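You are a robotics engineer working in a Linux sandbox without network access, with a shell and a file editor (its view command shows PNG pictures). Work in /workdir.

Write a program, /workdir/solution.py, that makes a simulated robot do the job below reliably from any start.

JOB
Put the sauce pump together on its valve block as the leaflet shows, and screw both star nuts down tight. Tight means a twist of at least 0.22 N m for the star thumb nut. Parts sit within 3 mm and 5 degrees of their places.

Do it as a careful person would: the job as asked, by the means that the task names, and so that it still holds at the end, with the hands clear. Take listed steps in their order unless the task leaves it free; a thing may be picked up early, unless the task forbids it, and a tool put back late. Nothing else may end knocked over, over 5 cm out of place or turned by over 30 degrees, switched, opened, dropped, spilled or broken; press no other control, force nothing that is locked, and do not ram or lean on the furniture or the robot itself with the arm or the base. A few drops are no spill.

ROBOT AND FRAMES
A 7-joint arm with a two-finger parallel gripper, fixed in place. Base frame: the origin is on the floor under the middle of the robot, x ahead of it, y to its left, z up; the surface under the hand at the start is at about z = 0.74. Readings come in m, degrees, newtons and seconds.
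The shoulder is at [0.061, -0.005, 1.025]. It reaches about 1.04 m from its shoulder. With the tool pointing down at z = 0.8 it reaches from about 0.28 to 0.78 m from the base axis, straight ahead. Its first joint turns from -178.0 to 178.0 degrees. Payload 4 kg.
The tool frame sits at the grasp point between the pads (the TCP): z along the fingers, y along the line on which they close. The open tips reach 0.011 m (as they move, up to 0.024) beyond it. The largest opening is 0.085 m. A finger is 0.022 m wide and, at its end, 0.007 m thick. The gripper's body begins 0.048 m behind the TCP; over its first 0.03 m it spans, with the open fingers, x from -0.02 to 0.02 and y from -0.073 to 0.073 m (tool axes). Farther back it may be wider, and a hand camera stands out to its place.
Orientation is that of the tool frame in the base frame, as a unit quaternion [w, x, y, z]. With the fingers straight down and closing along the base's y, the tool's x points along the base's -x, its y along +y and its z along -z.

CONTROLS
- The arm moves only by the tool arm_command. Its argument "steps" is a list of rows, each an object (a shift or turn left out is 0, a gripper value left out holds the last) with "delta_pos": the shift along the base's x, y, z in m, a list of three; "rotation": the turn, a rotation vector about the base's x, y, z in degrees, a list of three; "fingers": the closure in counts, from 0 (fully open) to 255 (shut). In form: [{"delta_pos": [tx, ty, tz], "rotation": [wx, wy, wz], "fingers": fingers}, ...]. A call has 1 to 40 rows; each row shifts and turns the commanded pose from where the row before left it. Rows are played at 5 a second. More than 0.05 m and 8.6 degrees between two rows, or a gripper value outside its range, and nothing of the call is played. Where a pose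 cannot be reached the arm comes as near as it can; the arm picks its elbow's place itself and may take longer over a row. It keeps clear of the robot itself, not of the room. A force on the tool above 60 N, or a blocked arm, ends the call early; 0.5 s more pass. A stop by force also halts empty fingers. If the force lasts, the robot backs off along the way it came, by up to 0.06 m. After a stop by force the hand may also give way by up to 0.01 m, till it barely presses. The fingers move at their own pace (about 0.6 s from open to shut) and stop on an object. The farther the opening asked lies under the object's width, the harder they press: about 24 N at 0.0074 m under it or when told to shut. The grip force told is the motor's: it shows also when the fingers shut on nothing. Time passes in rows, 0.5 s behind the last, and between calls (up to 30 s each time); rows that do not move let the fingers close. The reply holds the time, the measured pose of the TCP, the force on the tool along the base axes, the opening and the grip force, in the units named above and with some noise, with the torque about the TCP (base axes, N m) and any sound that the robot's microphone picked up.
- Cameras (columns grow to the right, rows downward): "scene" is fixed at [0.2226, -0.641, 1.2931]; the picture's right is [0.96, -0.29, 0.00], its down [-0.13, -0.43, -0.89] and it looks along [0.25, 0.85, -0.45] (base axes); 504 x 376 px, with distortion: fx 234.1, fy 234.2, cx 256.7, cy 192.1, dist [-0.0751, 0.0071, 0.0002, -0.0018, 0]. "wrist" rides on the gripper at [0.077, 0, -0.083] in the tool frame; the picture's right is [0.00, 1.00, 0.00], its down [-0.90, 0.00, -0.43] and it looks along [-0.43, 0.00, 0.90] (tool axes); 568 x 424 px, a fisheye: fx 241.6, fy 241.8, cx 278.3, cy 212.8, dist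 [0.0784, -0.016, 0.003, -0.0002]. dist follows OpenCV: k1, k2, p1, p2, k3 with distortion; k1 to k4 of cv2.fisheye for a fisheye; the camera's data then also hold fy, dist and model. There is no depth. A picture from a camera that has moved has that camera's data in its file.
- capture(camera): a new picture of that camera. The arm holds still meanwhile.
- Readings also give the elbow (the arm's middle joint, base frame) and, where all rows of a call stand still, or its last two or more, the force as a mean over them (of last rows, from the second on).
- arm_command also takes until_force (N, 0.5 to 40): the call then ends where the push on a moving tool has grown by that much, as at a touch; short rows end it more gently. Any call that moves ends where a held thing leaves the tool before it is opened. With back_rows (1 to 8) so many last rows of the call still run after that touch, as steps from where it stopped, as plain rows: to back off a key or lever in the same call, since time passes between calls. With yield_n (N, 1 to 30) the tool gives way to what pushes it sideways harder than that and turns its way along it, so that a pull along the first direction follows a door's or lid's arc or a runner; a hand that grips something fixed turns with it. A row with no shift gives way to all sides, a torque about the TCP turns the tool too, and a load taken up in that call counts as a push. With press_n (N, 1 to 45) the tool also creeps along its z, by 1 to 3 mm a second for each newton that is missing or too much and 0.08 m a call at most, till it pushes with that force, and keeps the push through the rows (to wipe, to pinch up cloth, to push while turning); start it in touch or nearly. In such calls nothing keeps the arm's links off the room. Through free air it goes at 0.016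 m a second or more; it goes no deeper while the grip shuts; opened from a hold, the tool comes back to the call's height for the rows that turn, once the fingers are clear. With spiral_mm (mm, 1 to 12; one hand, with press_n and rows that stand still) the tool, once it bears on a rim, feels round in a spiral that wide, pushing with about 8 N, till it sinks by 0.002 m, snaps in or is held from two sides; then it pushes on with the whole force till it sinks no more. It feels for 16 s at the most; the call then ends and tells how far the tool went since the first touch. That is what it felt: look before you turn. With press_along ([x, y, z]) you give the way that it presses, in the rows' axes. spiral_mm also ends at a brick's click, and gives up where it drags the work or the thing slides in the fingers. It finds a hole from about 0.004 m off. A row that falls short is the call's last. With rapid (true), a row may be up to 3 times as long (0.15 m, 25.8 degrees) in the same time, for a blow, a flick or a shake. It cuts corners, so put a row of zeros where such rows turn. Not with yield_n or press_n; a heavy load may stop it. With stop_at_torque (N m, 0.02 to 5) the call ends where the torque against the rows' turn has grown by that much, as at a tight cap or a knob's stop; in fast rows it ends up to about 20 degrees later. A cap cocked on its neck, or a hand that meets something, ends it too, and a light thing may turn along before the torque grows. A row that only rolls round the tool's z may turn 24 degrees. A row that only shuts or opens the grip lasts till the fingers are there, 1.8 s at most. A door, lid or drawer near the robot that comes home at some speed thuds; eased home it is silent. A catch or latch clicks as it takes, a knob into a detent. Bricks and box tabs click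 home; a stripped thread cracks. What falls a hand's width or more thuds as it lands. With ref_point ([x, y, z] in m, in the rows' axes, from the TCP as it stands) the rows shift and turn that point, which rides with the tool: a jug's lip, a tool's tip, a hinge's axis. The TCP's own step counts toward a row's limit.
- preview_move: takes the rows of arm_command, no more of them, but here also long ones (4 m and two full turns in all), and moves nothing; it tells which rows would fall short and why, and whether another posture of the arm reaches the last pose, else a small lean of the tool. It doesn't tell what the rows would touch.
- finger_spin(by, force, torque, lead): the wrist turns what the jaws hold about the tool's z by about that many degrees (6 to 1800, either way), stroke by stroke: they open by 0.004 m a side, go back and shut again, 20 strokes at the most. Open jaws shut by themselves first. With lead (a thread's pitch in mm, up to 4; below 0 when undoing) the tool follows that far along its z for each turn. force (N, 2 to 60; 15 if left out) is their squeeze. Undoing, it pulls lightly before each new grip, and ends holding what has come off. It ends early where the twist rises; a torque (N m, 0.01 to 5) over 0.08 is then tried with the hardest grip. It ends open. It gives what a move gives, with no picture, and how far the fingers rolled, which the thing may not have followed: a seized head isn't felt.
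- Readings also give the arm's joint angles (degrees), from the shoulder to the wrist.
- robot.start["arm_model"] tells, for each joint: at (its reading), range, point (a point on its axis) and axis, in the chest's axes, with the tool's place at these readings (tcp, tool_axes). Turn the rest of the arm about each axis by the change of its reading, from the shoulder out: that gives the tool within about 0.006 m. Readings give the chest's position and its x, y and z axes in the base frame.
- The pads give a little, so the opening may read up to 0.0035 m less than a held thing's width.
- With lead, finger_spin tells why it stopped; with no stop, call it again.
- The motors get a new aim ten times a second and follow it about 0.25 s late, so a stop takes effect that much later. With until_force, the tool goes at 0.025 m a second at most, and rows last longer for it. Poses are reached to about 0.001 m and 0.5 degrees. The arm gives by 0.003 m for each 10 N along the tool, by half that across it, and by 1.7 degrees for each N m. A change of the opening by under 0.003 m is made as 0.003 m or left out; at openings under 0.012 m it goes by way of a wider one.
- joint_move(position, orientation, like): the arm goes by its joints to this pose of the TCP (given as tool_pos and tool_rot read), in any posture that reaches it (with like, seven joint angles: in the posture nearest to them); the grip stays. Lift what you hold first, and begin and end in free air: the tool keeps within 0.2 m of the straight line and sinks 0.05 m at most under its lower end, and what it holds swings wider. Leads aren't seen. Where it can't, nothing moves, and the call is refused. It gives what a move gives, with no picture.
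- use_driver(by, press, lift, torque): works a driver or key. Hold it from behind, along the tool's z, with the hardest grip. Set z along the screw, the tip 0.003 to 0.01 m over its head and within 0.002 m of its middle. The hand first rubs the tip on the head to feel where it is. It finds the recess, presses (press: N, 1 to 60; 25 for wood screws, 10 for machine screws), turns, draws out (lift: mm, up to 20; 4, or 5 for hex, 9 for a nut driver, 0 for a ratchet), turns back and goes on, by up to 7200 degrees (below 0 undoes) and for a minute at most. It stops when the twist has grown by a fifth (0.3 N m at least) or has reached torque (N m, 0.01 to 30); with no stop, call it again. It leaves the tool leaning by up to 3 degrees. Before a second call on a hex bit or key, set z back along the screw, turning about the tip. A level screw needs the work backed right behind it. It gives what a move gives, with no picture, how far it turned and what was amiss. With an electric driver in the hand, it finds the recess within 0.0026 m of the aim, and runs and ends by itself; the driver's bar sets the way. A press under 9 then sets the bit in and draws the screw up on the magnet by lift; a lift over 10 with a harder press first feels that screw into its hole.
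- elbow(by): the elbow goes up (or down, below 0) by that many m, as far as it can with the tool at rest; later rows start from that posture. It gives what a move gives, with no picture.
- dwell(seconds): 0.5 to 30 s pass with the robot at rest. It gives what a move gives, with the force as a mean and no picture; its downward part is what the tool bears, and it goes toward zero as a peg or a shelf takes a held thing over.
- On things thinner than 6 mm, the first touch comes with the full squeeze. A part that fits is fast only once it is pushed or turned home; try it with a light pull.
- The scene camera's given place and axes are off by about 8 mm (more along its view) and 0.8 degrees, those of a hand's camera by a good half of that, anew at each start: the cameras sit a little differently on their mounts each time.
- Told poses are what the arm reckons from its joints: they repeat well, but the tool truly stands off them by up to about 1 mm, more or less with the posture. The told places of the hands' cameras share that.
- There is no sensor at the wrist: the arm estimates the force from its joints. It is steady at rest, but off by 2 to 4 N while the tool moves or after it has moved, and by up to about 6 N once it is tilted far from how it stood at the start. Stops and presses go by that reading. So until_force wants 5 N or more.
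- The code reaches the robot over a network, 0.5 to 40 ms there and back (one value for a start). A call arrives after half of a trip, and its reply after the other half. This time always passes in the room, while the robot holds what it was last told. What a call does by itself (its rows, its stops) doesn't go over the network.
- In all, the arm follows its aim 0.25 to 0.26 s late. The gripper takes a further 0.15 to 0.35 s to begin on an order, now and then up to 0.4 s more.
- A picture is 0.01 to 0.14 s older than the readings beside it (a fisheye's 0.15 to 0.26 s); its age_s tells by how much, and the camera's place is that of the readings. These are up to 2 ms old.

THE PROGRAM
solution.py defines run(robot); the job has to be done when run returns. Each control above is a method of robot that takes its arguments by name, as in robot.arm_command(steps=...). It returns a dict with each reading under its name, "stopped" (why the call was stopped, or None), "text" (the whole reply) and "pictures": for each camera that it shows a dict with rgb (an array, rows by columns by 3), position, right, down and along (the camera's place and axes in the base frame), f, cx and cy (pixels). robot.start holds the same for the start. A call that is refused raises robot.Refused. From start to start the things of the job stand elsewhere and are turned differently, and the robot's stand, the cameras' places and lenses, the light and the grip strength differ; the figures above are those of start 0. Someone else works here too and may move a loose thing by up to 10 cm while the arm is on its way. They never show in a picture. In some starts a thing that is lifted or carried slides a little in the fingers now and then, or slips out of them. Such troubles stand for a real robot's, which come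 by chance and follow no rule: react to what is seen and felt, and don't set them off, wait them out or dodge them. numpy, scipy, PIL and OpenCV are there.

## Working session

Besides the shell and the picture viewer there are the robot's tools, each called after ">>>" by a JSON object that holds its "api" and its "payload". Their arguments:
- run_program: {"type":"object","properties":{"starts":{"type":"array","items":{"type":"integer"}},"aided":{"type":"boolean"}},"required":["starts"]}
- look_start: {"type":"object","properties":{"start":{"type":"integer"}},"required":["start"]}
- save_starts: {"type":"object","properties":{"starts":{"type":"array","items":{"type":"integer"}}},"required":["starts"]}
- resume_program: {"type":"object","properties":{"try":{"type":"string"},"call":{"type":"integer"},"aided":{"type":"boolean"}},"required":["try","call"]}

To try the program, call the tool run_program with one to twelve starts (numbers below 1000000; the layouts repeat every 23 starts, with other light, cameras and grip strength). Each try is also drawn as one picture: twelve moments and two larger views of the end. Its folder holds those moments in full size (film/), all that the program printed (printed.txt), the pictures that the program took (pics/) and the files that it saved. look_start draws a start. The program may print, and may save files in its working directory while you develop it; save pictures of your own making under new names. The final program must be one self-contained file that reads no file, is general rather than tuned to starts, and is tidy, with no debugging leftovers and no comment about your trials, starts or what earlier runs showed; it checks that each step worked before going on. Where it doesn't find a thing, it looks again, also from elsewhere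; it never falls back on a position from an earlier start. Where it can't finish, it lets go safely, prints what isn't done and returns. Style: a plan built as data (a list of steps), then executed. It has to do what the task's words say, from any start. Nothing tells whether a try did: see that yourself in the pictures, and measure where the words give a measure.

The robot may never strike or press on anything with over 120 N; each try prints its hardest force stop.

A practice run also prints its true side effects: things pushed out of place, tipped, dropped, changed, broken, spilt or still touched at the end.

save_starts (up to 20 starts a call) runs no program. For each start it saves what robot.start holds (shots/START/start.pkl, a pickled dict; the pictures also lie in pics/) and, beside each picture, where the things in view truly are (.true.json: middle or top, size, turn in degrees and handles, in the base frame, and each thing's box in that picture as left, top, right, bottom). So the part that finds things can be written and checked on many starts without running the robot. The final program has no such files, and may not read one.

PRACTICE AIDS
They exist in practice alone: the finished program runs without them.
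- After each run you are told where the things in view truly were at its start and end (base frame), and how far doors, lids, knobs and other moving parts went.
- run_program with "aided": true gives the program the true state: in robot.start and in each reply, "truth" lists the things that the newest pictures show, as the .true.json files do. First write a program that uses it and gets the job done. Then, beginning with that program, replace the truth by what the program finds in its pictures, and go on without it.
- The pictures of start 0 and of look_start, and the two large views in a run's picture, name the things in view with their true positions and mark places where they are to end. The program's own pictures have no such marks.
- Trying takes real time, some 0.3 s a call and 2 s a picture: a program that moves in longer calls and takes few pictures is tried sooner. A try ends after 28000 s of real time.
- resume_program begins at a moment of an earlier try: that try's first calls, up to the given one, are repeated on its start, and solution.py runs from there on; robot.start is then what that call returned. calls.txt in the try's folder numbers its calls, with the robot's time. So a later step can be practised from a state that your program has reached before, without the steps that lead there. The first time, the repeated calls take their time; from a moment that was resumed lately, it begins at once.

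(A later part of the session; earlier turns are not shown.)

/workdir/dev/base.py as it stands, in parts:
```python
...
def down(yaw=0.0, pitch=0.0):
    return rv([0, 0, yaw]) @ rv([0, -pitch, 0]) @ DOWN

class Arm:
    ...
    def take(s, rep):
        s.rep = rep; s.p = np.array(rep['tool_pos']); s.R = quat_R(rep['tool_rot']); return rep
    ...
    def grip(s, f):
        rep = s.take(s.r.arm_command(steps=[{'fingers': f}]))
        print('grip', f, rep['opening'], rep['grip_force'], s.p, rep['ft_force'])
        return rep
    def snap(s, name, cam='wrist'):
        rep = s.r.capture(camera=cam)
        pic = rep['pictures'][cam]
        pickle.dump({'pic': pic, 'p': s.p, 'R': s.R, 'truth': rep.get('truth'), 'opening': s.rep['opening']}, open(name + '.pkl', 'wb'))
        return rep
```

```bash
cd /workdir; ls runs/003_start0 runs/003_start0/*/; cut -c1-420 runs/003_start0/printed.txt; cat runs/003_start0/calls.txt | cut -c1-200 | head -20
```

```text
runs/003_start0:
blk0.pkl
blk1.pkl
blk2.pkl
blk3.pkl
calls.txt
f0.pkl
f100.pkl
f150.pkl
f200.pkl
f220.pkl
f255.pkl
f50.pkl
film
film.png
leaf0.pkl
leaf1.pkl
leaf2.pkl
leaf3.pkl
leaf4.pkl
leaf5.pkl
pics
printed.txt
ring0.pkl
solution.py

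runs/003_start0/film/:
00_0s.png
01_0s.png
02_6s.png
03_6s.png
04_11s.png
05_11s.png
06_16s.png
07_16s.png
08_22s.png
09_22s.png
10_26s.png
11_26s.png

runs/003_start0/pics/:
000_scene.json
000_scene.png
000_wrist.json
000_wrist.png
002_wrist.json
002_wrist.png
004_wrist.json
004_wrist.png
006_wrist.json
006_wrist.png
009_wrist.json
009_wrist.png
011_wrist.json
011_wrist.png
013_wrist.json
013_wrist.png
015_wrist.json
015_wrist.png
018_wrist.json
018_wrist.png
020_wrist.json
020_wrist.png
022_wrist.json
022_wrist.png
025_wrist.json
025_wrist.png
028_wrist.json
028_wrist.png
030_wrist.json
030_wrist.png
032_wrist.json
032_wrist.png
034_wrist.json
034_wrist.png
036_wrist.json
036_wrist.png
039_wrist.json
039_wrist.png
043_wrist.json
043_wrist.png
dict_keys(['stopped', 'text', 'time_s', 'tool_pos', 'tool_rot', 'ft_force', 'wrist_torque', 'opening', 'grip_force', 'joint angles', 'elbow', 'chest position', 'chest axes', 'truth', 'pictures', 'arm_model'])
go [0.62 0.08 1.05] -> [0.6202 0.0797 1.0507] angerr 0.36 F [-0.2, 1.0, 0.8] open 0.0853 None []
time_s: 1.9
tool_pos: [0.6202, 0.0797, 1.0507]
tool_rot: [0.256, 0.0, 0.967, -0.001]
ft_force: [-0.2, 1.0, 0.8]
wrist_torque: [-0.13, 0.18, -0.13]
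opening: 0.0853
grip_force: 0.1
joint angles: [42.5, 19.1, 43.0, 94.8, -16.0, 41.8, -175.4]
elbow: [0.1689, 0.0909, 1.421]
joints allow a turn about the tool's z of: [40.0, -360.0]
chest position: [-0.0001, -0.0, 1.025]
chest axes: [[1.0, 0.0, 0.0], [0.0, 1.0, 0.0], [0.0, 0.0, 1.0]]
dict_keys(['stopped', 'text', 'time_s', 'tool_pos', 'tool_rot', 'ft_force', 'wrist_torque', 'opening', 'grip_force', 'joint angles', 'elbow', "joints allow a turn about the tool's z of", 'chest position', 'chest axes', 'truth', 'pictures'])
taken
dict_keys(['stopped', 'text', 'taken', 'truth', 'pictures'])
go [0.76 0.08 1.08] -> [0.7599 0.0805 1.0788] angerr 0.21 F [0.3, -0.2, 0.8] open 0.0853 None []
go [0.78 0.17 1.07] -> [0.7804 0.1693 1.0704] angerr 0.29 F [0.1, 0.9, 0.3] open 0.0853 None []
go [0.78 0.   1.07] -> [0.7797 0.0018 1.0704] angerr 0.59 F [-0.4, 0.9, 0.4] open 0.0853 None []
go [0.76 0.15 0.97] -> [0.7603 0.148  0.9689] angerr 0.63 F [-0.5, 0.7, 0.0] open 0.0853 None []
go [0.76 0.   0.97] -> [7.598e-01 7.000e-04 9.713e-01] angerr 0.23 F [0.2, 0.1, 0.3] open 0.0853 None []
go [0.64 0.13 0.96] -> [0.639  0.1286 0.9598] angerr 0.43 F [0.0, -0.3, -0.3] open 0.0853 None []
go [0.66 0.13 0.87] -> [0.6615 0.1312 0.8699] angerr 0.62 F [-1.2, 1.3, -0.5] open 0.0853 None []
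go [0.66 0.13 0.83] -> [0.6595 0.1297 0.831 ] angerr 0.20 F [-0.2, 1.4, -0.2] open 0.0853 None []
go [0.62 0.13 0.83] -> [0.6192 0.1303 0.8285] angerr 0.36 F [-0.6, 0.4, 0.7] open 0.0853 None []
go [0.62 0.13 1.  ] -> [0.6206 0.1302 1.001 ] angerr 0.16 F [-0.8, 1.1, -0.7] open 0.0853 None []
grip 50 0.0679 0.0 [0.6206 0.1302 1.001 ] [-1.0, 1.0, -0.5]
grip 100 0.0519 0.1 [0.6206 0.1302 1.001 ] [-1.0, 0.9, -0.6]
grip 150 0.0351 0.2 [0.6206 0.1302 1.001 ] [-1.0, 1.0, -0.5]
grip 200 0.018 0.1 [0.6206 0.1302 1.001 ] [-1.1, 1.0, -0.5]
grip 220 0.0119 0.1 [0.6206 0.1302 1.001 ] [-0.9, 1.0, -0.5]
grip 255 0.0 18.5 [0.6206 0.1302 1.001 ] [-0.9, 1.1, -0.6]
grip 0 0.0847 0.2 [0.6206 0.1302 1.0011] [-0.9, 1.0, -0.6]
{'stopped': None, 'text': 'would fall short: row 1 (row 1: joint 7 at its end (1 is at the shoulder); short by 0.223 m and 0.0 degrees; no clear posture reaches the last pose from here)', 'would fall short': 'row 1 (row 1: joint 7 at its end (1 is at the shoulder); short by 0.223 m and 0.0 degrees; no clear posture reaches the last pose from here)', 'truth': [{'name': 'valve ball', 'centre': [0.419, 0.414, 0.751], 's
go [0.62 0.43 1.  ] -> [0.6194 0.2587 0.9996] angerr 0.28 F [-1.3, 1.2, -0.6] open 0.0847 None []
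go [0.62 0.43 0.82] -> [0.6182 0.2659 0.9912] angerr 0.54 F [-1.0, 1.4, -0.5] open 0.0847 None []
go [0.62 0.43 1.  ] -> [0.618  0.2693 0.9908] angerr 0.60 F [-0.4, 1.2, -0.3] open 0.0847 None []
1 1.9 s arm_command
2 1.9 s capture
3 3.3 s arm_command
4 3.3 s capture
5 4.4 s arm_command
6 4.4 s capture
7 5.7 s arm_command
8 5.8 s capture
9 7.3 s arm_command
10 7.3 s capture
11 8.8 s arm_command
12 8.8 s capture
13 10.2 s arm_command
14 10.2 s capture
15 11.3 s arm_command
16 11.3 s capture
17 12.0 s arm_command
18 12.0 s capture
19 12.8 s arm_command
20 12.8 s capture
```

```bash
cd /workdir; cat > dev/show.py <<'EOF'
import sys, pickle, numpy as np, cv2
def load(f):
    return pickle.load(open(f,'rb'))
def montage(ims, out, cols=2, scale=1.5):
    ims=[cv2.resize(i,None,fx=scale,fy=scale,interpolation=cv2.INTER_CUBIC) for i in ims]
    h=max(i.shape[0] for i in ims); w=max(i.shape[1] for i in ims)
    rows=(len(ims)+cols-1)//cols
    M=np.zeros((rows*h,cols*w,3),np.uint8)
    for k,i in enumerate(ims): M[(k//cols)*h:(k//cols)*h+i.shape[0],(k%cols)*w:(k%cols)*w+i.shape[1]]=i
    cv2.imwrite(out,M[:,:,::-1])
if __name__=='__main__':
    out=sys.argv[1]; cols=int(sys.argv[2]); sc=float(sys.argv[3])
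    ims=[]
    for f in sys.argv[4:]:
        im=load(f)['pic']['rgb'] if f.endswith('pkl') else cv2.imread(f)[:,:,::-1]
        im=np.ascontiguousarray(im).copy(); cv2.putText(im,f.split('/')[-1][:-4],(3,14),0,0.5,(255,255,0),1)
        ims.append(im)
    montage(ims,out,cols,sc)
EOF
python3 - <<'EOF'
import sys; sys.path.insert(0,'dev')
from show import *
ims=[load(f'runs/003_start0/leaf{i}.pkl')['pic']['rgb'][::-1,::-1].copy() for i in range(2,6)]
montage(ims,'view/a.png',2,1.7)
EOF
python3 dev/show.py view/b.png 2 1.6 runs/003_start0/blk{0,1,2,3}.pkl
```

```text
(no output)
```

View /workdir/view/a.png

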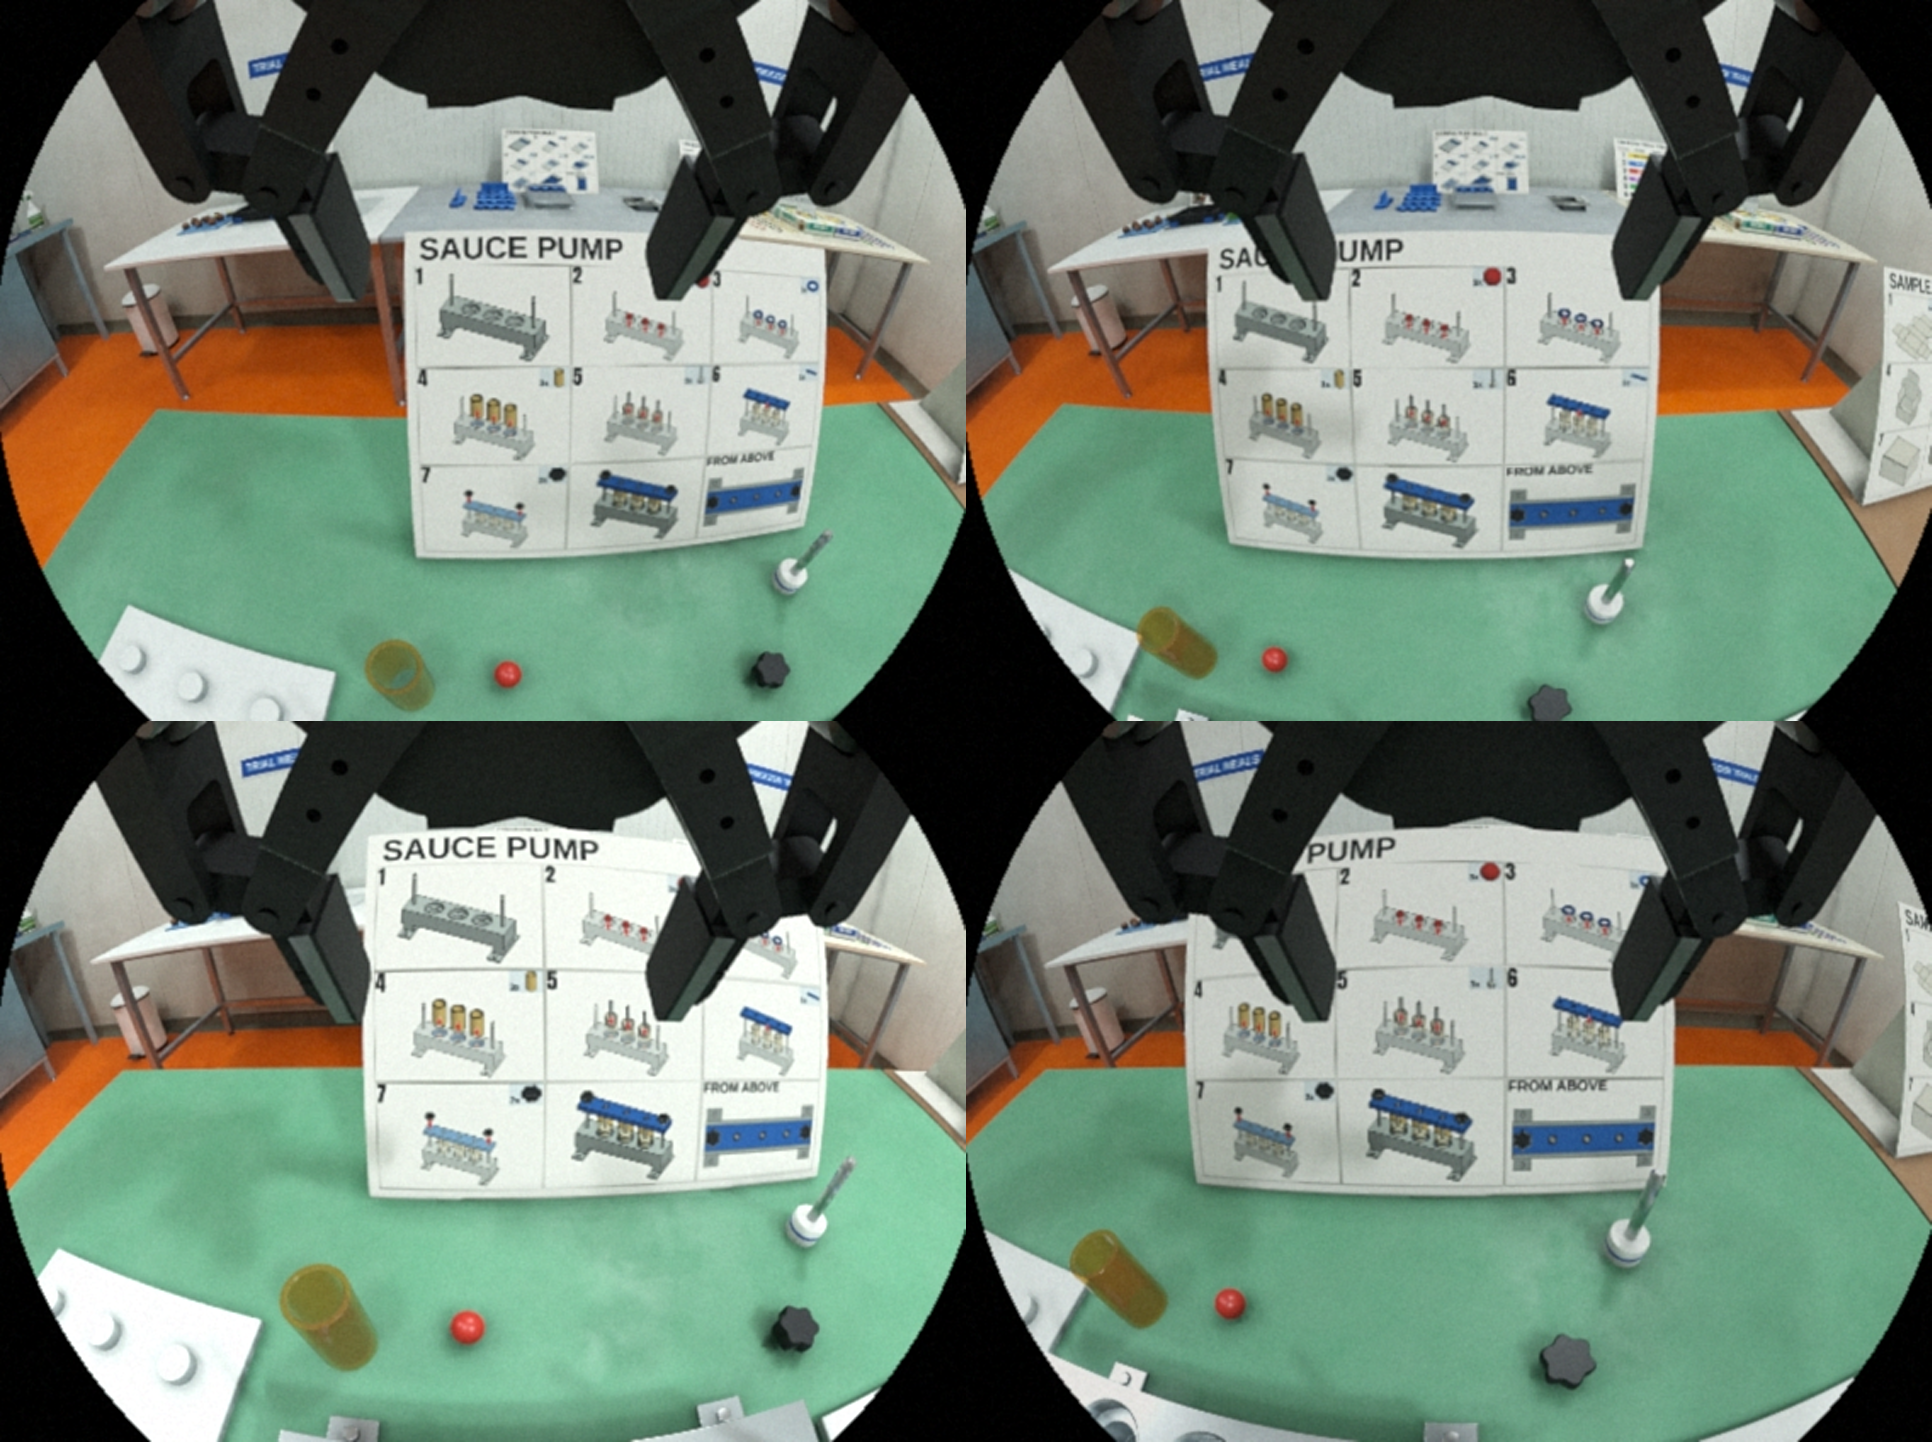

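View /workdir/view/b.png

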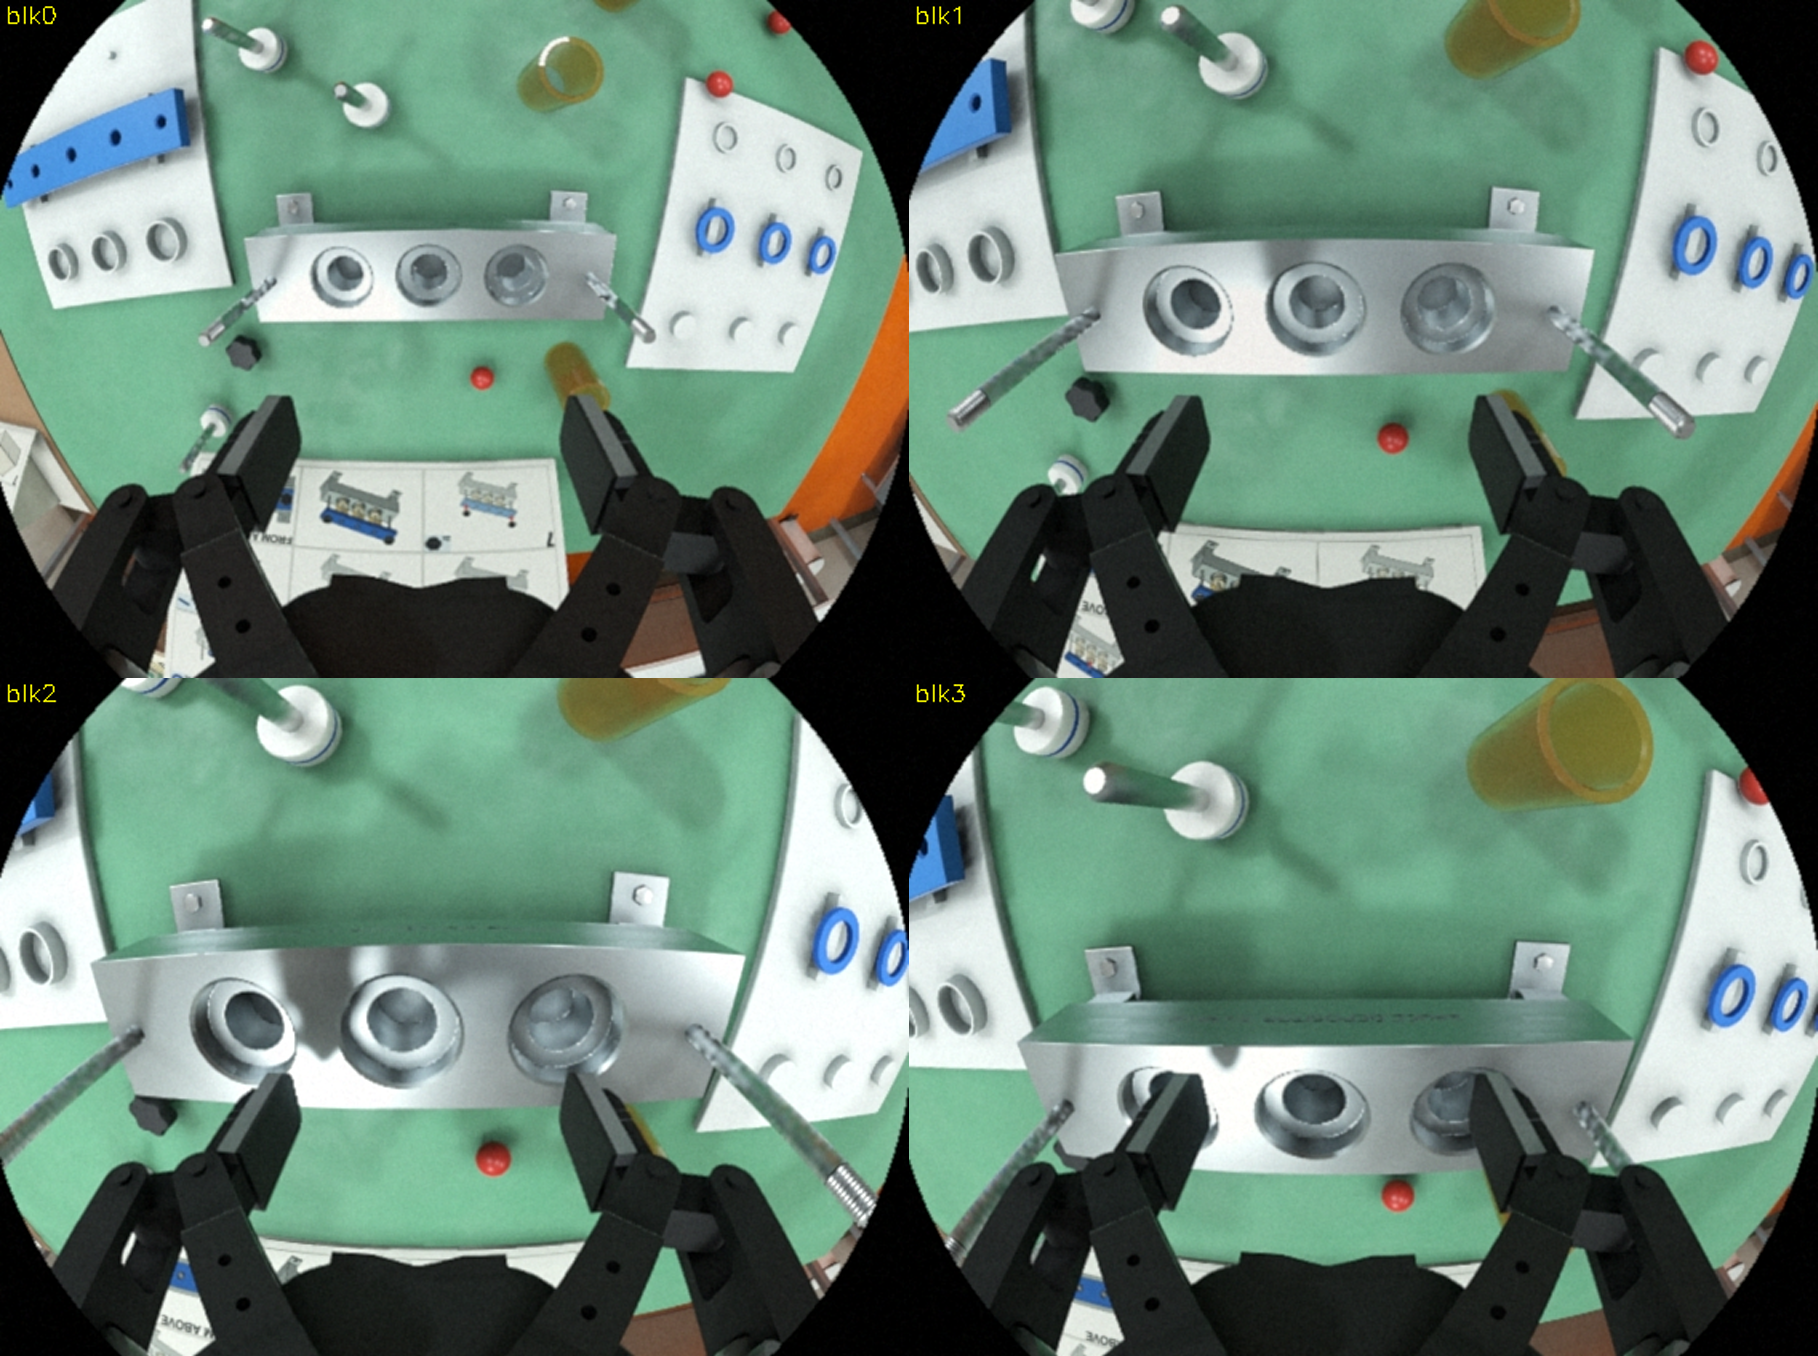

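```bash
cd /workdir
cat > dev/kin0.py <<'EOF'
def unit(v):
    v = np.asarray(v, float)
    return v / np.maximum(np.linalg.norm(v, axis=-1, keepdims=True), 1e-12)
def wrap(a):
    return (a + 180.0) % 360.0 - 180.0
def R_quat(R):
    x, y, z, w = Rot.from_matrix(R).as_quat()
    return [float(w), float(x), float(y), float(z)]

class Kinematics:
    def __init__(self, start):
        model = start['arm_model']
        chest, axes = np.array(start['chest position']), np.array(start['chest axes'])
        self.at = np.array(model['at'])
        self.limits = np.array(model['range'])
        self.points = chest + np.array(model['point']) @ axes
        self.axes = unit(np.array(model['axis']) @ axes)
        self.tcp = chest + np.array(model['tcp']) @ axes
        self.tool = Rot.from_matrix((np.array(model['tool_axes']) @ axes).T).as_matrix()
        self.shoulder = np.array([*self.points[0, :2], self.points[1, 2]])
        self.upper = np.linalg.norm(self.points[3] - self.points[1])
        self.fore = np.linalg.norm(self.points[5] - self.points[3])
        self.hand = np.linalg.norm(self.tcp - self.points[5])

    def forward(self, q):
        q = np.atleast_2d(q)
        R, t = np.tile(np.eye(3), (len(q), 1, 1)), np.zeros((len(q), 3))
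        points, axes = [], []
        for j in range(7):
            points.append(R @ self.points[j] + t)
            axes.append(R @ self.axes[j])
            K = np.cross(np.eye(3), self.axes[j])
            a = np.radians(q[:, j] - self.at[j])[:, None, None]
            R = R @ (np.eye(3) + np.sin(a) * K + (1 - np.cos(a)) * (K @ K))
            t = points[-1] - R @ self.points[j]
        return R @ self.tcp + t, R @ self.tool, np.stack(points, 1), np.stack(axes, 1)

    def seed(self, p, R, swivel):
        d = p - self.hand * R[:, :, 2] - self.shoulder
        r, dist = np.hypot(d[:, 0], d[:, 1]), np.linalg.norm(d, axis=1)
        bend = np.arccos(np.clip((dist**2 - self.upper**2 - self.fore**2) / (2 * self.upper * self.fore), -0.9, 0.98))
        q = np.zeros((len(p), 7))
        q[:, 2], q[:, 3] = swivel, np.degrees(bend)
        ahead = self.fore * np.sin(bend) * np.cos(np.radians(swivel))
        aside = -self.fore * np.sin(bend) * np.sin(np.radians(swivel))
        flat = np.sqrt(np.maximum(r**2 - aside**2, 1e-6))
        q[:, 0] = np.degrees(np.arctan2(d[:, 1], d[:, 0]) - np.arctan2(aside, flat))
        q[:, 1] = np.degrees(np.arctan2(flat, d[:, 2]) - np.arctan2(ahead, self.upper + self.fore * np.cos(bend)))
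        _, straight, _, axes = self.forward(q)
        y = axes[:, 5]; z = -axes[:, 4]; x = np.cross(y, z)
        F = np.stack([x, y, z], 2)
        M = F.transpose(0, 2, 1) @ R @ straight.transpose(0, 2, 1) @ F
        a = np.degrees(np.arctan2(M[:, 1, 2], M[:, 0, 2]))
        b = np.degrees(np.arccos(np.clip(M[:, 2, 2], -1, 1)))
        c = np.degrees(np.arctan2(M[:, 2, 1], -M[:, 2, 0]))
        q[:, 4], q[:, 5], q[:, 6] = -a, b, -c
        return q

    def inverse(self, p, R, swivel=0.0, q=None):
        p, R = np.atleast_2d(p), np.reshape(R, (-1, 3, 3))
        fresh = q is None
        q = self.seed(p, R, swivel) if fresh else np.array(np.atleast_2d(q), float)
        free = [0, 1, 3, 4, 5, 6]
        for _ in range(12):
            at, frame, points, axes = self.forward(q)
            err = np.hstack([p - at, 0.3 * Rot.from_matrix(R @ frame.transpose(0, 2, 1)).as_rotvec()])
            J = np.concatenate([np.cross(axes, at[:, None] - points), 0.3 * axes], 2)[:, free]
            step = np.linalg.solve(J @ J.transpose(0, 2, 1) + 1e-5 * np.eye(6), J @ err[:, :, None])[:, :, 0]
            q[:, free] += np.clip(np.degrees(step), -15, 15)
        if fresh: q = wrap(q)
        margin = np.minimum(q - self.limits[:, 0], self.limits[:, 1] - q).min(1)
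        return q, np.where(np.linalg.norm(err, axis=1) < 1e-3, margin, -99.0)

def jm(a, kin, p, R, quiet=False):
    best = None
    for sw in (0, 25, -25):
        q, m = kin.inverse(p, R, sw)
        sc = min(m[0], 12) - abs(sw) * 0.01
        if best is None or sc > best[0]: best = (sc, q[0])
    if best[0] < 0: print('no ik', p); return None
    t0 = a.rep['time_s']
    try:
        rep = a.take(a.r.joint_move(position=list(map(float, p)), orientation=R_quat(R), like=best[1].tolist()))
    except a.r.Refused as e:
        print('refused', p, e); return None
    if not quiet: print('jm', np.round((a.p - p) * 1000, 1), 'ang %.2f' % np.degrees(Rot.from_matrix(R @ a.R.T).magnitude()), 'q', np.round(best[1]), 'dq', np.round(rep['joint angles'] - best[1], 1), 'dt %.1f' % (rep['time_s'] - t0), rep['stopped'])
    return rep
EOF
cat dev/base.py dev/kin0.py > /tmp/k.py; cat >> /tmp/k.py <<'EOF'
np.set_printoptions(suppress=True,precision=4,linewidth=150)
st=pickle.load(open('shots/0/start.pkl','rb'))
k=Kinematics(st)
print(k.upper,k.fore,k.hand)
p,R,_,_=k.forward([42.5, 19.1, 43.0, 94.8, -16.0, 41.8, -175.4]); print(p,R_quat(R[0]))
for sw in (0,25):
  for yaw,pit in [(90,0),(180,20),(-60,30)]:
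    P=np.array([[0.6,0.1,0.9]]);R=down(yaw,pit)[None]
    print(k.seed(P,R,sw),k.inverse(P,R,sw))
EOF
python3 /tmp/k.py
cat dev/base.py dev/kin0.py > solution.py; cat >> solution.py <<'EOF'

def run(robot):
    np.set_printoptions(suppress=True,precision=4,linewidth=200)
    a = Arm(robot); kin = Kinematics(robot.start)
    cam = robot.start['pictures']['scene']
    P = cam['position'] + np.array([0.06, 0.27, -0.22])
    for yaw in (77, 167, -103):
        jm(a, kin, P, down(yaw)); a.snap('hand%d' % yaw, 'scene')
    a.grip(170); a.snap('handc', 'scene')
    jm(a, kin, P, down(167)); a.snap('handc2', 'scene')
    a.grip(0)
    P = np.array([0.5, 0.0, 1.0])
    jm(a, kin, P, down(120))
    def step(d, **kw):
        rep = a.take(robot.arm_command(steps=d, **kw)); print(len(d), d[0], np.round((a.p - P) * 1000, 1), 'ang', np.round(np.degrees(Rot.from_matrix(a.R @ down(120).T).as_rotvec()), 2), rep['joint angles'], rep['ft_force'], rep['time_s'])
    step([{}]); step([{}] * 5)
    step([{'delta_pos': [0.04, 0, 0]}]); step([{}]); step([{}] * 3)
    step([{'delta_pos': [-0.04, 0, 0]}]); step([{}])
    for i in range(5): step([{'delta_pos': [0.0004, 0, 0]}])
    for i in range(5): step([{'delta_pos': [0, 0.0004, 0]}])
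    for i in range(5): step([{'delta_pos': [0, 0, -0.0004]}])
    step([{'delta_pos': [0.0, 0.04, 0]}] * 8); step([{'delta_pos': [0.0, -0.04, 0]}] * 16); step([{'delta_pos': [0.0, 0.04, 0]}] * 8)
    step([{'delta_pos': [0.0, 0.0, -0.04]}] * 2); step([{'delta_pos': [0.0, 0.0, 0.04]}] * 2)
    step([{'rotation': [0, 0, 8]}] * 12); step([{'rotation': [0, 0, -8]}] * 12)
    step([{'delta_pos': [0.0, 0.0, -0.01]}] * 5, until_force=5)
    step([{'delta_pos': [0.0, 0.0, 0.01]}] * 5)
    print(a.rep['text'])
EOF
```

```text
0.4208005822239318 0.3144000159033075 0.30950003231017614
[[0.6204 0.0798 1.0513]] [0.2566996426590771, 0.00039627294634848984, 0.9664911166429436, -0.00024057583058052643]
[[  10.4896   39.526     0.       76.932    -0.0013   63.5309 -100.4879]] (array([[  10.3472,   39.5321,    0.    ,   76.9164,   -0.0009,   63.5497, -100.3454]]), array([53.4503]))
[[ 8.8001 55.6672  0.     47.4771 -3.0233 96.6269 -8.6286]] (array([[ 8.6821, 55.671 ,  0.    , 47.463 , -2.9823, 96.6438, -8.5134]]), array([20.3562]))
[[26.8274 38.8646  0.     87.0935 36.1045 57.932  72.4955]] (array([[26.6818, 38.8641,  0.    , 87.0505, 36.1062, 57.8973, 72.6428]]), array([57.9495]))
[[ 24.1187  41.4982  25.      76.932  -17.9344  65.4329 -87.2031]] (array([[ 24.1451,  40.7635,  25.    ,  77.6233, -17.6633,  65.4378, -87.1497]]), array([51.5622]))
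[[ 17.4163  57.2625  25.      47.4771 -20.8773  98.6718   1.0949]] (array([[ 17.5041,  56.5473,  25.    ,  48.1744, -20.6518,  98.6983,   1.2177]]), array([18.3017]))
[[41.6552 40.9863 25.     87.0935 17.4294 52.026  86.7179]] (array([[41.6507, 40.2364, 25.    , 87.7575, 17.7218, 52.0349, 86.7514]]), array([57.2425]))
```

>>> {"api": "run_program", "payload": {"starts": [15]}}

```text
start 15: the program ran to its end; ended at 64 s after 43 calls; force stops 0; side effects: none; picture: runs/004_start15/film.png
truly, at the start (base frame, m): valve ball middle [0.431, 0.158, 0.751], turned -157.0 degrees; seal ring middle [0.591, 0.301, 0.76], turned 89.0 degrees; pump cylinder middle [0.637, 0.07, 0.775], turned 22.0 degrees; piston middle [0.597, -0.041, 0.784], turned -88.0 degrees; valve ball middle [0.459, 0.074, 0.751], turned 4.0 degrees; seal ring middle [0.59, 0.226, 0.76], turned 89.0 degrees; pump cylinder middle [0.552, 0.033, 0.775], turned 106.0 degrees; piston middle [0.756, -0.235, 0.751], turned -67.0 degrees; valve ball middle [0.776, 0.275, 0.751], turned 115.0 degrees; seal ring middle [0.59, 0.151, 0.76], turned 89.0 degrees; pump cylinder middle [0.424, 0.318, 0.775], turned -97.0 degrees; piston middle [0.542, -0.257, 0.792], turned -154.0 degrees; yoke bar middle [0.473, -0.49, 0.758], turned 50.0 degrees; star thumb nut middle [0.46, -0.103, 0.75], turned -68.0 degrees; star thumb nut middle [0.676, -0.477, 0.758], turned -80.0 degrees; piston drain board middle [0.57, -0.375, 0.75], turned -80.0 degrees
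truly, at the end (base frame, m): valve ball middle [0.431, 0.158, 0.751], turned -157.0 degrees; seal ring middle [0.591, 0.301, 0.76], turned 89.0 degrees; pump cylinder middle [0.637, 0.07, 0.775], turned 22.0 degrees; piston middle [0.597, -0.041, 0.784], turned -88.0 degrees; valve ball middle [0.459, 0.074, 0.751], turned 4.0 degrees; seal ring middle [0.59, 0.226, 0.76], turned 89.0 degrees; pump cylinder middle [0.552, 0.033, 0.775], turned 106.0 degrees; piston middle [0.756, -0.235, 0.751], turned -67.0 degrees; valve ball middle [0.776, 0.275, 0.751], turned 115.0 degrees; seal ring middle [0.59, 0.151, 0.76], turned 89.0 degrees; pump cylinder middle [0.424, 0.318, 0.775], turned -97.0 degrees; piston middle [0.542, -0.257, 0.792], turned -154.0 degrees; yoke bar middle [0.473, -0.49, 0.758], turned 50.0 degrees; star thumb nut middle [0.46, -0.103, 0.75], turned -68.0 degrees; star thumb nut middle [0.676, -0.477, 0.758], turned -80.0 degrees; seal drain board middle [0.602, 0.226, 0.749], turned -91.0 degrees
delta_pos': [0, 0.0004, 0]} [1.8 2.4 0.1] ang [-0.06 -0.1  -0.26] [1.1, 20.4, 1.2, 90.0, -0.4, 69.6, -60.0] [0.9, -1.6, 0.4] 40.6
1 {'delta_pos': [0, 0, -0.0004]} [1.8 2.3 0.2] ang [-0.06 -0.1  -0.26] [1.0, 20.4, 1.3, 90.0, -0.4, 69.6, -59.9] [0.7, -1.7, 0.4] 41.4
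1 {'delta_pos': [0, 0, -0.0004]} [ 1.8  2.2 -0.9] ang [ 0.    0.   -0.26] [1.0, 20.4, 1.3, 90.1, -0.4, 69.4, -59.9] [2.0, -1.3, 0.5] 42.1
1 {'delta_pos': [0, 0, -0.0004]} [ 1.8  2.2 -1. ] ang [ 0.    0.   -0.26] [1.0, 20.4, 1.3, 90.1, -0.4, 69.4, -59.9] [1.8, -1.6, 0.6] 42.8
1 {'delta_pos': [0, 0, -0.0004]} [ 1.4  2.4 -1.8] ang [-0.06 -0.1  -0.26] [1.0, 20.5, 1.3, 90.2, -0.4, 69.2, -59.9] [0.4, -0.5, 1.4] 43.6
1 {'delta_pos': [0, 0, -0.0004]} [ 1.4  2.4 -2. ] ang [ 0.    0.   -0.26] [1.0, 20.5, 1.3, 90.2, -0.4, 69.2, -59.9] [0.1, -0.7, 1.6] 44.3
8 {'delta_pos': [0.0, 0.04, 0]} [  1.6 322.3  -2.2] ang [-0.35  0.07 -0.26] [33.9, 35.0, -4.2, 66.6, 2.8, 78.8, -98.2] [2.3, 0.5, 1.8] 46.5
16 {'delta_pos': [0.0, -0.04, 0]} [   1.8 -318.7   -2.4] ang [ 0.26 -0.02 -0.  ] [-32.6, 34.3, 6.5, 67.8, -4.0, 78.2, -21.1] [2.3, 1.3, 1.2] 50.2
8 {'delta_pos': [0.0, 0.04, 0]} [ 1.9  2.6 -1.9] ang [-0.06 -0.1  -0.1 ] [0.0, 20.5, -0.2, 90.3, 0.1, 69.1, -60.3] [1.2, -0.2, 1.3] 52.5
2 {'delta_pos': [0.0, 0.0, -0.04]} [  1.8   1.9 -82.4] ang [ 0.06  0.1  -0.1 ] [0.1, 25.7, 0.1, 98.6, -0.1, 55.8, -60.1] [2.1, 0.2, 3.2] 53.4
2 {'delta_pos': [0.0, 0.0, 0.04]} [ 1.8  2.2 -2. ] ang [ 0.04 -0.16 -0.1 ] [0.4, 20.4, 0.4, 90.3, -0.2, 69.0, -60.0] [1.3, -0.5, 1.3] 54.4
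12 {'rotation': [0, 0, 8]} [ 2.   1.8 -2.1] ang [-0.02 -0.29 96.22] [-13.0, 21.7, -18.5, 89.8, 7.1, 69.4, 29.5] [1.0, 0.9, 1.8] 57.3
12 {'rotation': [0, 0, -8]} [ 1.6  2.2 -1.7] ang [ 0.24 -0.27 -0.26] [0.4, 20.3, 0.6, 90.5, -0.4, 69.0, -59.9] [0.7, 0.2, -0.1] 60.2
5 {'delta_pos': [0.0, 0.0, -0.01]} [  1.9   2.3 -52. ] ang [ 0.04 -0.16 -0.1 ] [0.5, 23.3, 0.7, 95.9, -0.5, 60.6, -59.7] [1.0, 0.2, 1.8] 62.8
5 {'delta_pos': [0.0, 0.0, 0.01]} [ 2.   1.7 -1.5] ang [ 0.1  -0.06 -0.  ] [0.6, 20.5, 1.0, 90.1, -0.5, 69.4, -59.6] [1.3, -0.6, 0.8] 64.3
time_s: 64.3
tool_pos: [0.502, 0.0017, 0.9985]
tool_rot: [-0.001, 0.866, -0.5, 0.0]
ft_force: [1.3, -0.6, 0.8]
wrist_torque: [-0.03, 0.31, -0.09]
opening: 0.0853
grip_force: 0.0
joint angles: [0.6, 20.5, 1.0, 90.1, -0.5, 69.4, -59.6]
elbow: [0.208, -0.0041, 1.4191]
joints allow a turn about the tool's z of: [170.0, -290.0]
chest position: [-0.0002, -0.0001, 1.0248]
chest axes: [[1.0, 0.0, 0.0], [0.0, 1.0, 0.0], [0.0, 0.0, 1.0]]
```

```bash
cd /workdir; d=$(ls -d runs/* | tail -1); echo $d; cut -c1-220 $d/printed.txt; python3 dev/show.py view/a.png 3 1.25 $d/hand*.pkl
```

```text
runs/004_start15
jm [0.4 0.5 0.2] ang 0.14 q [-30.  20.   0.  77.  -0.  83. -73.] dq [-0.4  0.  -0.8 -0.1  0.3  0.  -0.4] dt 3.3 None
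jm [-0.1 -0.2  0.1] ang 0.22 q [-30.  20.   0.  77.  -0.  83.  17.] dq [-0.8 -0.1 -1.3  0.2  0.6 -0.2 -0.3] dt 5.3 None
jm [ 0.  -0.1 -0.1] ang 0.29 q [-30.  20.   0.  77.  -0.  83. 107.] dq [-0.3  0.  -0.5  0.1  0.4 -0.1 -0.6] dt 5.3 None
grip 170 0.0283 0.1 [ 0.4595 -0.2257  1.069 ] [2.7, 0.0, 1.3]
jm [-0.4  0.2  0.1] ang 0.25 q [-30.  20.   0.  77.  -0.  83.  17.] dq [ 1.9 -0.1  2.7  0.2 -0.8  0.   0.7] dt 5.3 None
grip 0 0.0853 0.1 [ 0.4591 -0.2256  1.0689] [0.7, -0.8, 2.5]
jm [ 0.   0.3 -0.2] ang 0.36 q [ -0.  20.   0.  90.  -0.  70. -60.] dq [ 0.7 -0.2  0.9  0.3 -0.3 -0.3  0.5] dt 4.6 None
1 {} [ 0.   0.1 -0.1] ang [-0.02 -0.26  0.25] [0.5, 20.1, 0.9, 90.5, -0.3, 69.2, -59.3] [1.4, -1.5, 1.4] 27.5
5 {} [ 0.   0.1 -0.1] ang [-0.02 -0.26  0.25] [0.5, 20.1, 0.9, 90.5, -0.3, 69.2, -59.3] [1.5, -1.8, 1.3] 29.0
1 {'delta_pos': [0.04, 0, 0]} [39.6 -0.7 -0.5] ang [-0.1   0.06 -0.  ] [0.6, 25.4, 1.3, 82.4, -0.5, 72.3, -59.3] [-0.5, -0.2, 0.4] 29.9
1 {} [39.6 -0.1  0.3] ang [-0.06 -0.1  -0.26] [0.7, 25.3, 1.3, 82.4, -0.5, 72.3, -59.6] [0.5, -0.4, 1.6] 30.6
3 {} [39.6 -0.2  0.4] ang [-0.06 -0.1  -0.26] [0.7, 25.3, 1.3, 82.4, -0.5, 72.3, -59.6] [0.6, -0.5, 1.6] 31.8
1 {'delta_pos': [-0.04, 0, 0]} [-0.6  0.1 -0.1] ang [-0.06 -0.1  -0.26] [0.8, 20.0, 1.3, 90.6, -0.4, 69.2, -59.7] [1.5, -0.7, -0.7] 32.5
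1 {} [-0.1  0.1  0.1] ang [-0.06 -0.1  -0.26] [0.8, 20.2, 1.3, 90.4, -0.4, 69.5, -59.6] [2.3, -0.3, 0.2] 33.2
1 {'delta_pos': [0.0004, 0, 0]} [-0.2  0.1  0. ] ang [ 0.    0.   -0.26] [0.8, 20.2, 1.3, 90.4, -0.4, 69.5, -59.6] [2.3, -0.3, -0.1] 34.0
1 {'delta_pos': [0.0004, 0, 0]} [1.  0.3 0. ] ang [-0.06 -0.1  -0.26] [0.8, 20.3, 1.3, 90.2, -0.4, 69.5, -59.7] [3.1, 0.8, 1.2] 34.7
1 {'delta_pos': [0.0004, 0, 0]} [0.9 0.3 0. ] ang [-0.06 -0.1  -0.26] [0.8, 20.3, 1.3, 90.2, -0.4, 69.5, -59.7] [3.1, 0.6, 1.2] 35.5
1 {'delta_pos': [0.0004, 0, 0]} [ 2.   0.2 -0.1] ang [-0.06 -0.1  -0.26] [0.8, 20.4, 1.3, 90.0, -0.4, 69.6, -59.7] [1.0, 1.1, 1.3] 36.2
1 {'delta_pos': [0.0004, 0, 0]} [ 1.9  0.2 -0.1] ang [-0.06 -0.1  -0.26] [0.8, 20.4, 1.3, 90.0, -0.4, 69.6, -59.7] [1.0, 1.3, 1.4] 36.9
1 {'delta_pos': [0, 0.0004, 0]} [ 1.9  0.2 -0.1] ang [-0.06 -0.1  -0.26] [0.8, 20.4, 1.3, 90.0, -0.4, 69.6, -59.7] [1.1, 1.0, 1.3] 37.7
1 {'delta_pos': [0, 0.0004, 0]} [ 1.9  0.2 -0.1] ang [-0.06 -0.1  -0.26] [0.8, 20.4, 1.3, 90.0, -0.4, 69.6, -59.7] [1.2, 1.1, 1.3] 38.4
1 {'delta_pos': [0, 0.0004, 0]} [1.7 1.3 0. ] ang [-0.06 -0.1  -0.26] [0.9, 20.4, 1.3, 90.0, -0.4, 69.6, -59.8] [2.0, -0.7, 0.5] 39.1
1 {'delta_pos': [0, 0.0004, 0]} [1.7 1.2 0. ] ang [-0.06 -0.1  -0.26] [0.9, 20.4, 1.3, 90.0, -0.4, 69.6, -59.8] [2.1, -0.8, 0.5] 39.9
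1 {'delta_pos': [0, 0.0004, 0]} [1.8 2.4 0.1] ang [-0.06 -0.1  -0.26] [1.1, 20.4, 1.2, 90.0, -0.4, 69.6, -60.0] [0.9, -1.6, 0.4] 40.6
1 {'delta_pos': [0, 0, -0.0004]} [1.8 2.3 0.2] ang [-0.06 -0.1  -0.26] [1.0, 20.4, 1.3, 90.0, -0.4, 69.6, -59.9] [0.7, -1.7, 0.4] 41.4
1 {'delta_pos': [0, 0, -0.0004]} [ 1.8  2.2 -0.9] ang [ 0.    0.   -0.26] [1.0, 20.4, 1.3, 90.1, -0.4, 69.4, -59.9] [2.0, -1.3, 0.5] 42.1
1 {'delta_pos': [0, 0, -0.0004]} [ 1.8  2.2 -1. ] ang [ 0.    0.   -0.26] [1.0, 20.4, 1.3, 90.1, -0.4, 69.4, -59.9] [1.8, -1.6, 0.6] 42.8
1 {'delta_pos': [0, 0, -0.0004]} [ 1.4  2.4 -1.8] ang [-0.06 -0.1  -0.26] [1.0, 20.5, 1.3, 90.2, -0.4, 69.2, -59.9] [0.4, -0.5, 1.4] 43.6
1 {'delta_pos': [0, 0, -0.0004]} [ 1.4  2.4 -2. ] ang [ 0.    0.   -0.26] [1.0, 20.5, 1.3, 90.2, -0.4, 69.2, -59.9] [0.1, -0.7, 1.6] 44.3
8 {'delta_pos': [0.0, 0.04, 0]} [  1.6 322.3  -2.2] ang [-0.35  0.07 -0.26] [33.9, 35.0, -4.2, 66.6, 2.8, 78.8, -98.2] [2.3, 0.5, 1.8] 46.5
16 {'delta_pos': [0.0, -0.04, 0]} [   1.8 -318.7   -2.4] ang [ 0.26 -0.02 -0.  ] [-32.6, 34.3, 6.5, 67.8, -4.0, 78.2, -21.1] [2.3, 1.3, 1.2] 50.2
8 {'delta_pos': [0.0, 0.04, 0]} [ 1.9  2.6 -1.9] ang [-0.06 -0.1  -0.1 ] [0.0, 20.5, -0.2, 90.3, 0.1, 69.1, -60.3] [1.2, -0.2, 1.3] 52.5
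2 {'delta_pos': [0.0, 0.0, -0.04]} [  1.8   1.9 -82.4] ang [ 0.06  0.1  -0.1 ] [0.1, 25.7, 0.1, 98.6, -0.1, 55.8, -60.1] [2.1, 0.2, 3.2] 53.4
2 {'delta_pos': [0.0, 0.0, 0.04]} [ 1.8  2.2 -2. ] ang [ 0.04 -0.16 -0.1 ] [0.4, 20.4, 0.4, 90.3, -0.2, 69.0, -60.0] [1.3, -0.5, 1.3] 54.4
12 {'rotation': [0, 0, 8]} [ 2.   1.8 -2.1] ang [-0.02 -0.29 96.22] [-13.0, 21.7, -18.5, 89.8, 7.1, 69.4, 29.5] [1.0, 0.9, 1.8] 57.3
12 {'rotation': [0, 0, -8]} [ 1.6  2.2 -1.7] ang [ 0.24 -0.27 -0.26] [0.4, 20.3, 0.6, 90.5, -0.4, 69.0, -59.9] [0.7, 0.2, -0.1] 60.2
5 {'delta_pos': [0.0, 0.0, -0.01]} [  1.9   2.3 -52. ] ang [ 0.04 -0.16 -0.1 ] [0.5, 23.3, 0.7, 95.9, -0.5, 60.6, -59.7] [1.0, 0.2, 1.8] 62.8
5 {'delta_pos': [0.0, 0.0, 0.01]} [ 2.   1.7 -1.5] ang [ 0.1  -0.06 -0.  ] [0.6, 20.5, 1.0, 90.1, -0.5, 69.4, -59.6] [1.3, -0.6, 0.8] 64.3
time_s: 64.3
tool_pos: [0.502, 0.0017, 0.9985]
tool_rot: [-0.001, 0.866, -0.5, 0.0]
ft_force: [1.3, -0.6, 0.8]
wrist_torque: [-0.03, 0.31, -0.09]
opening: 0.0853
grip_force: 0.0
joint angles: [0.6, 20.5, 1.0, 90.1, -0.5, 69.4, -59.6]
elbow: [0.208, -0.0041, 1.4191]
joints allow a turn about the tool's z of: [170.0, -290.0]
chest position: [-0.0002, -0.0001, 1.0248]
chest axes: [[1.0, 0.0, 0.0], [0.0, 1.0, 0.0], [0.0, 0.0, 1.0]]
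```

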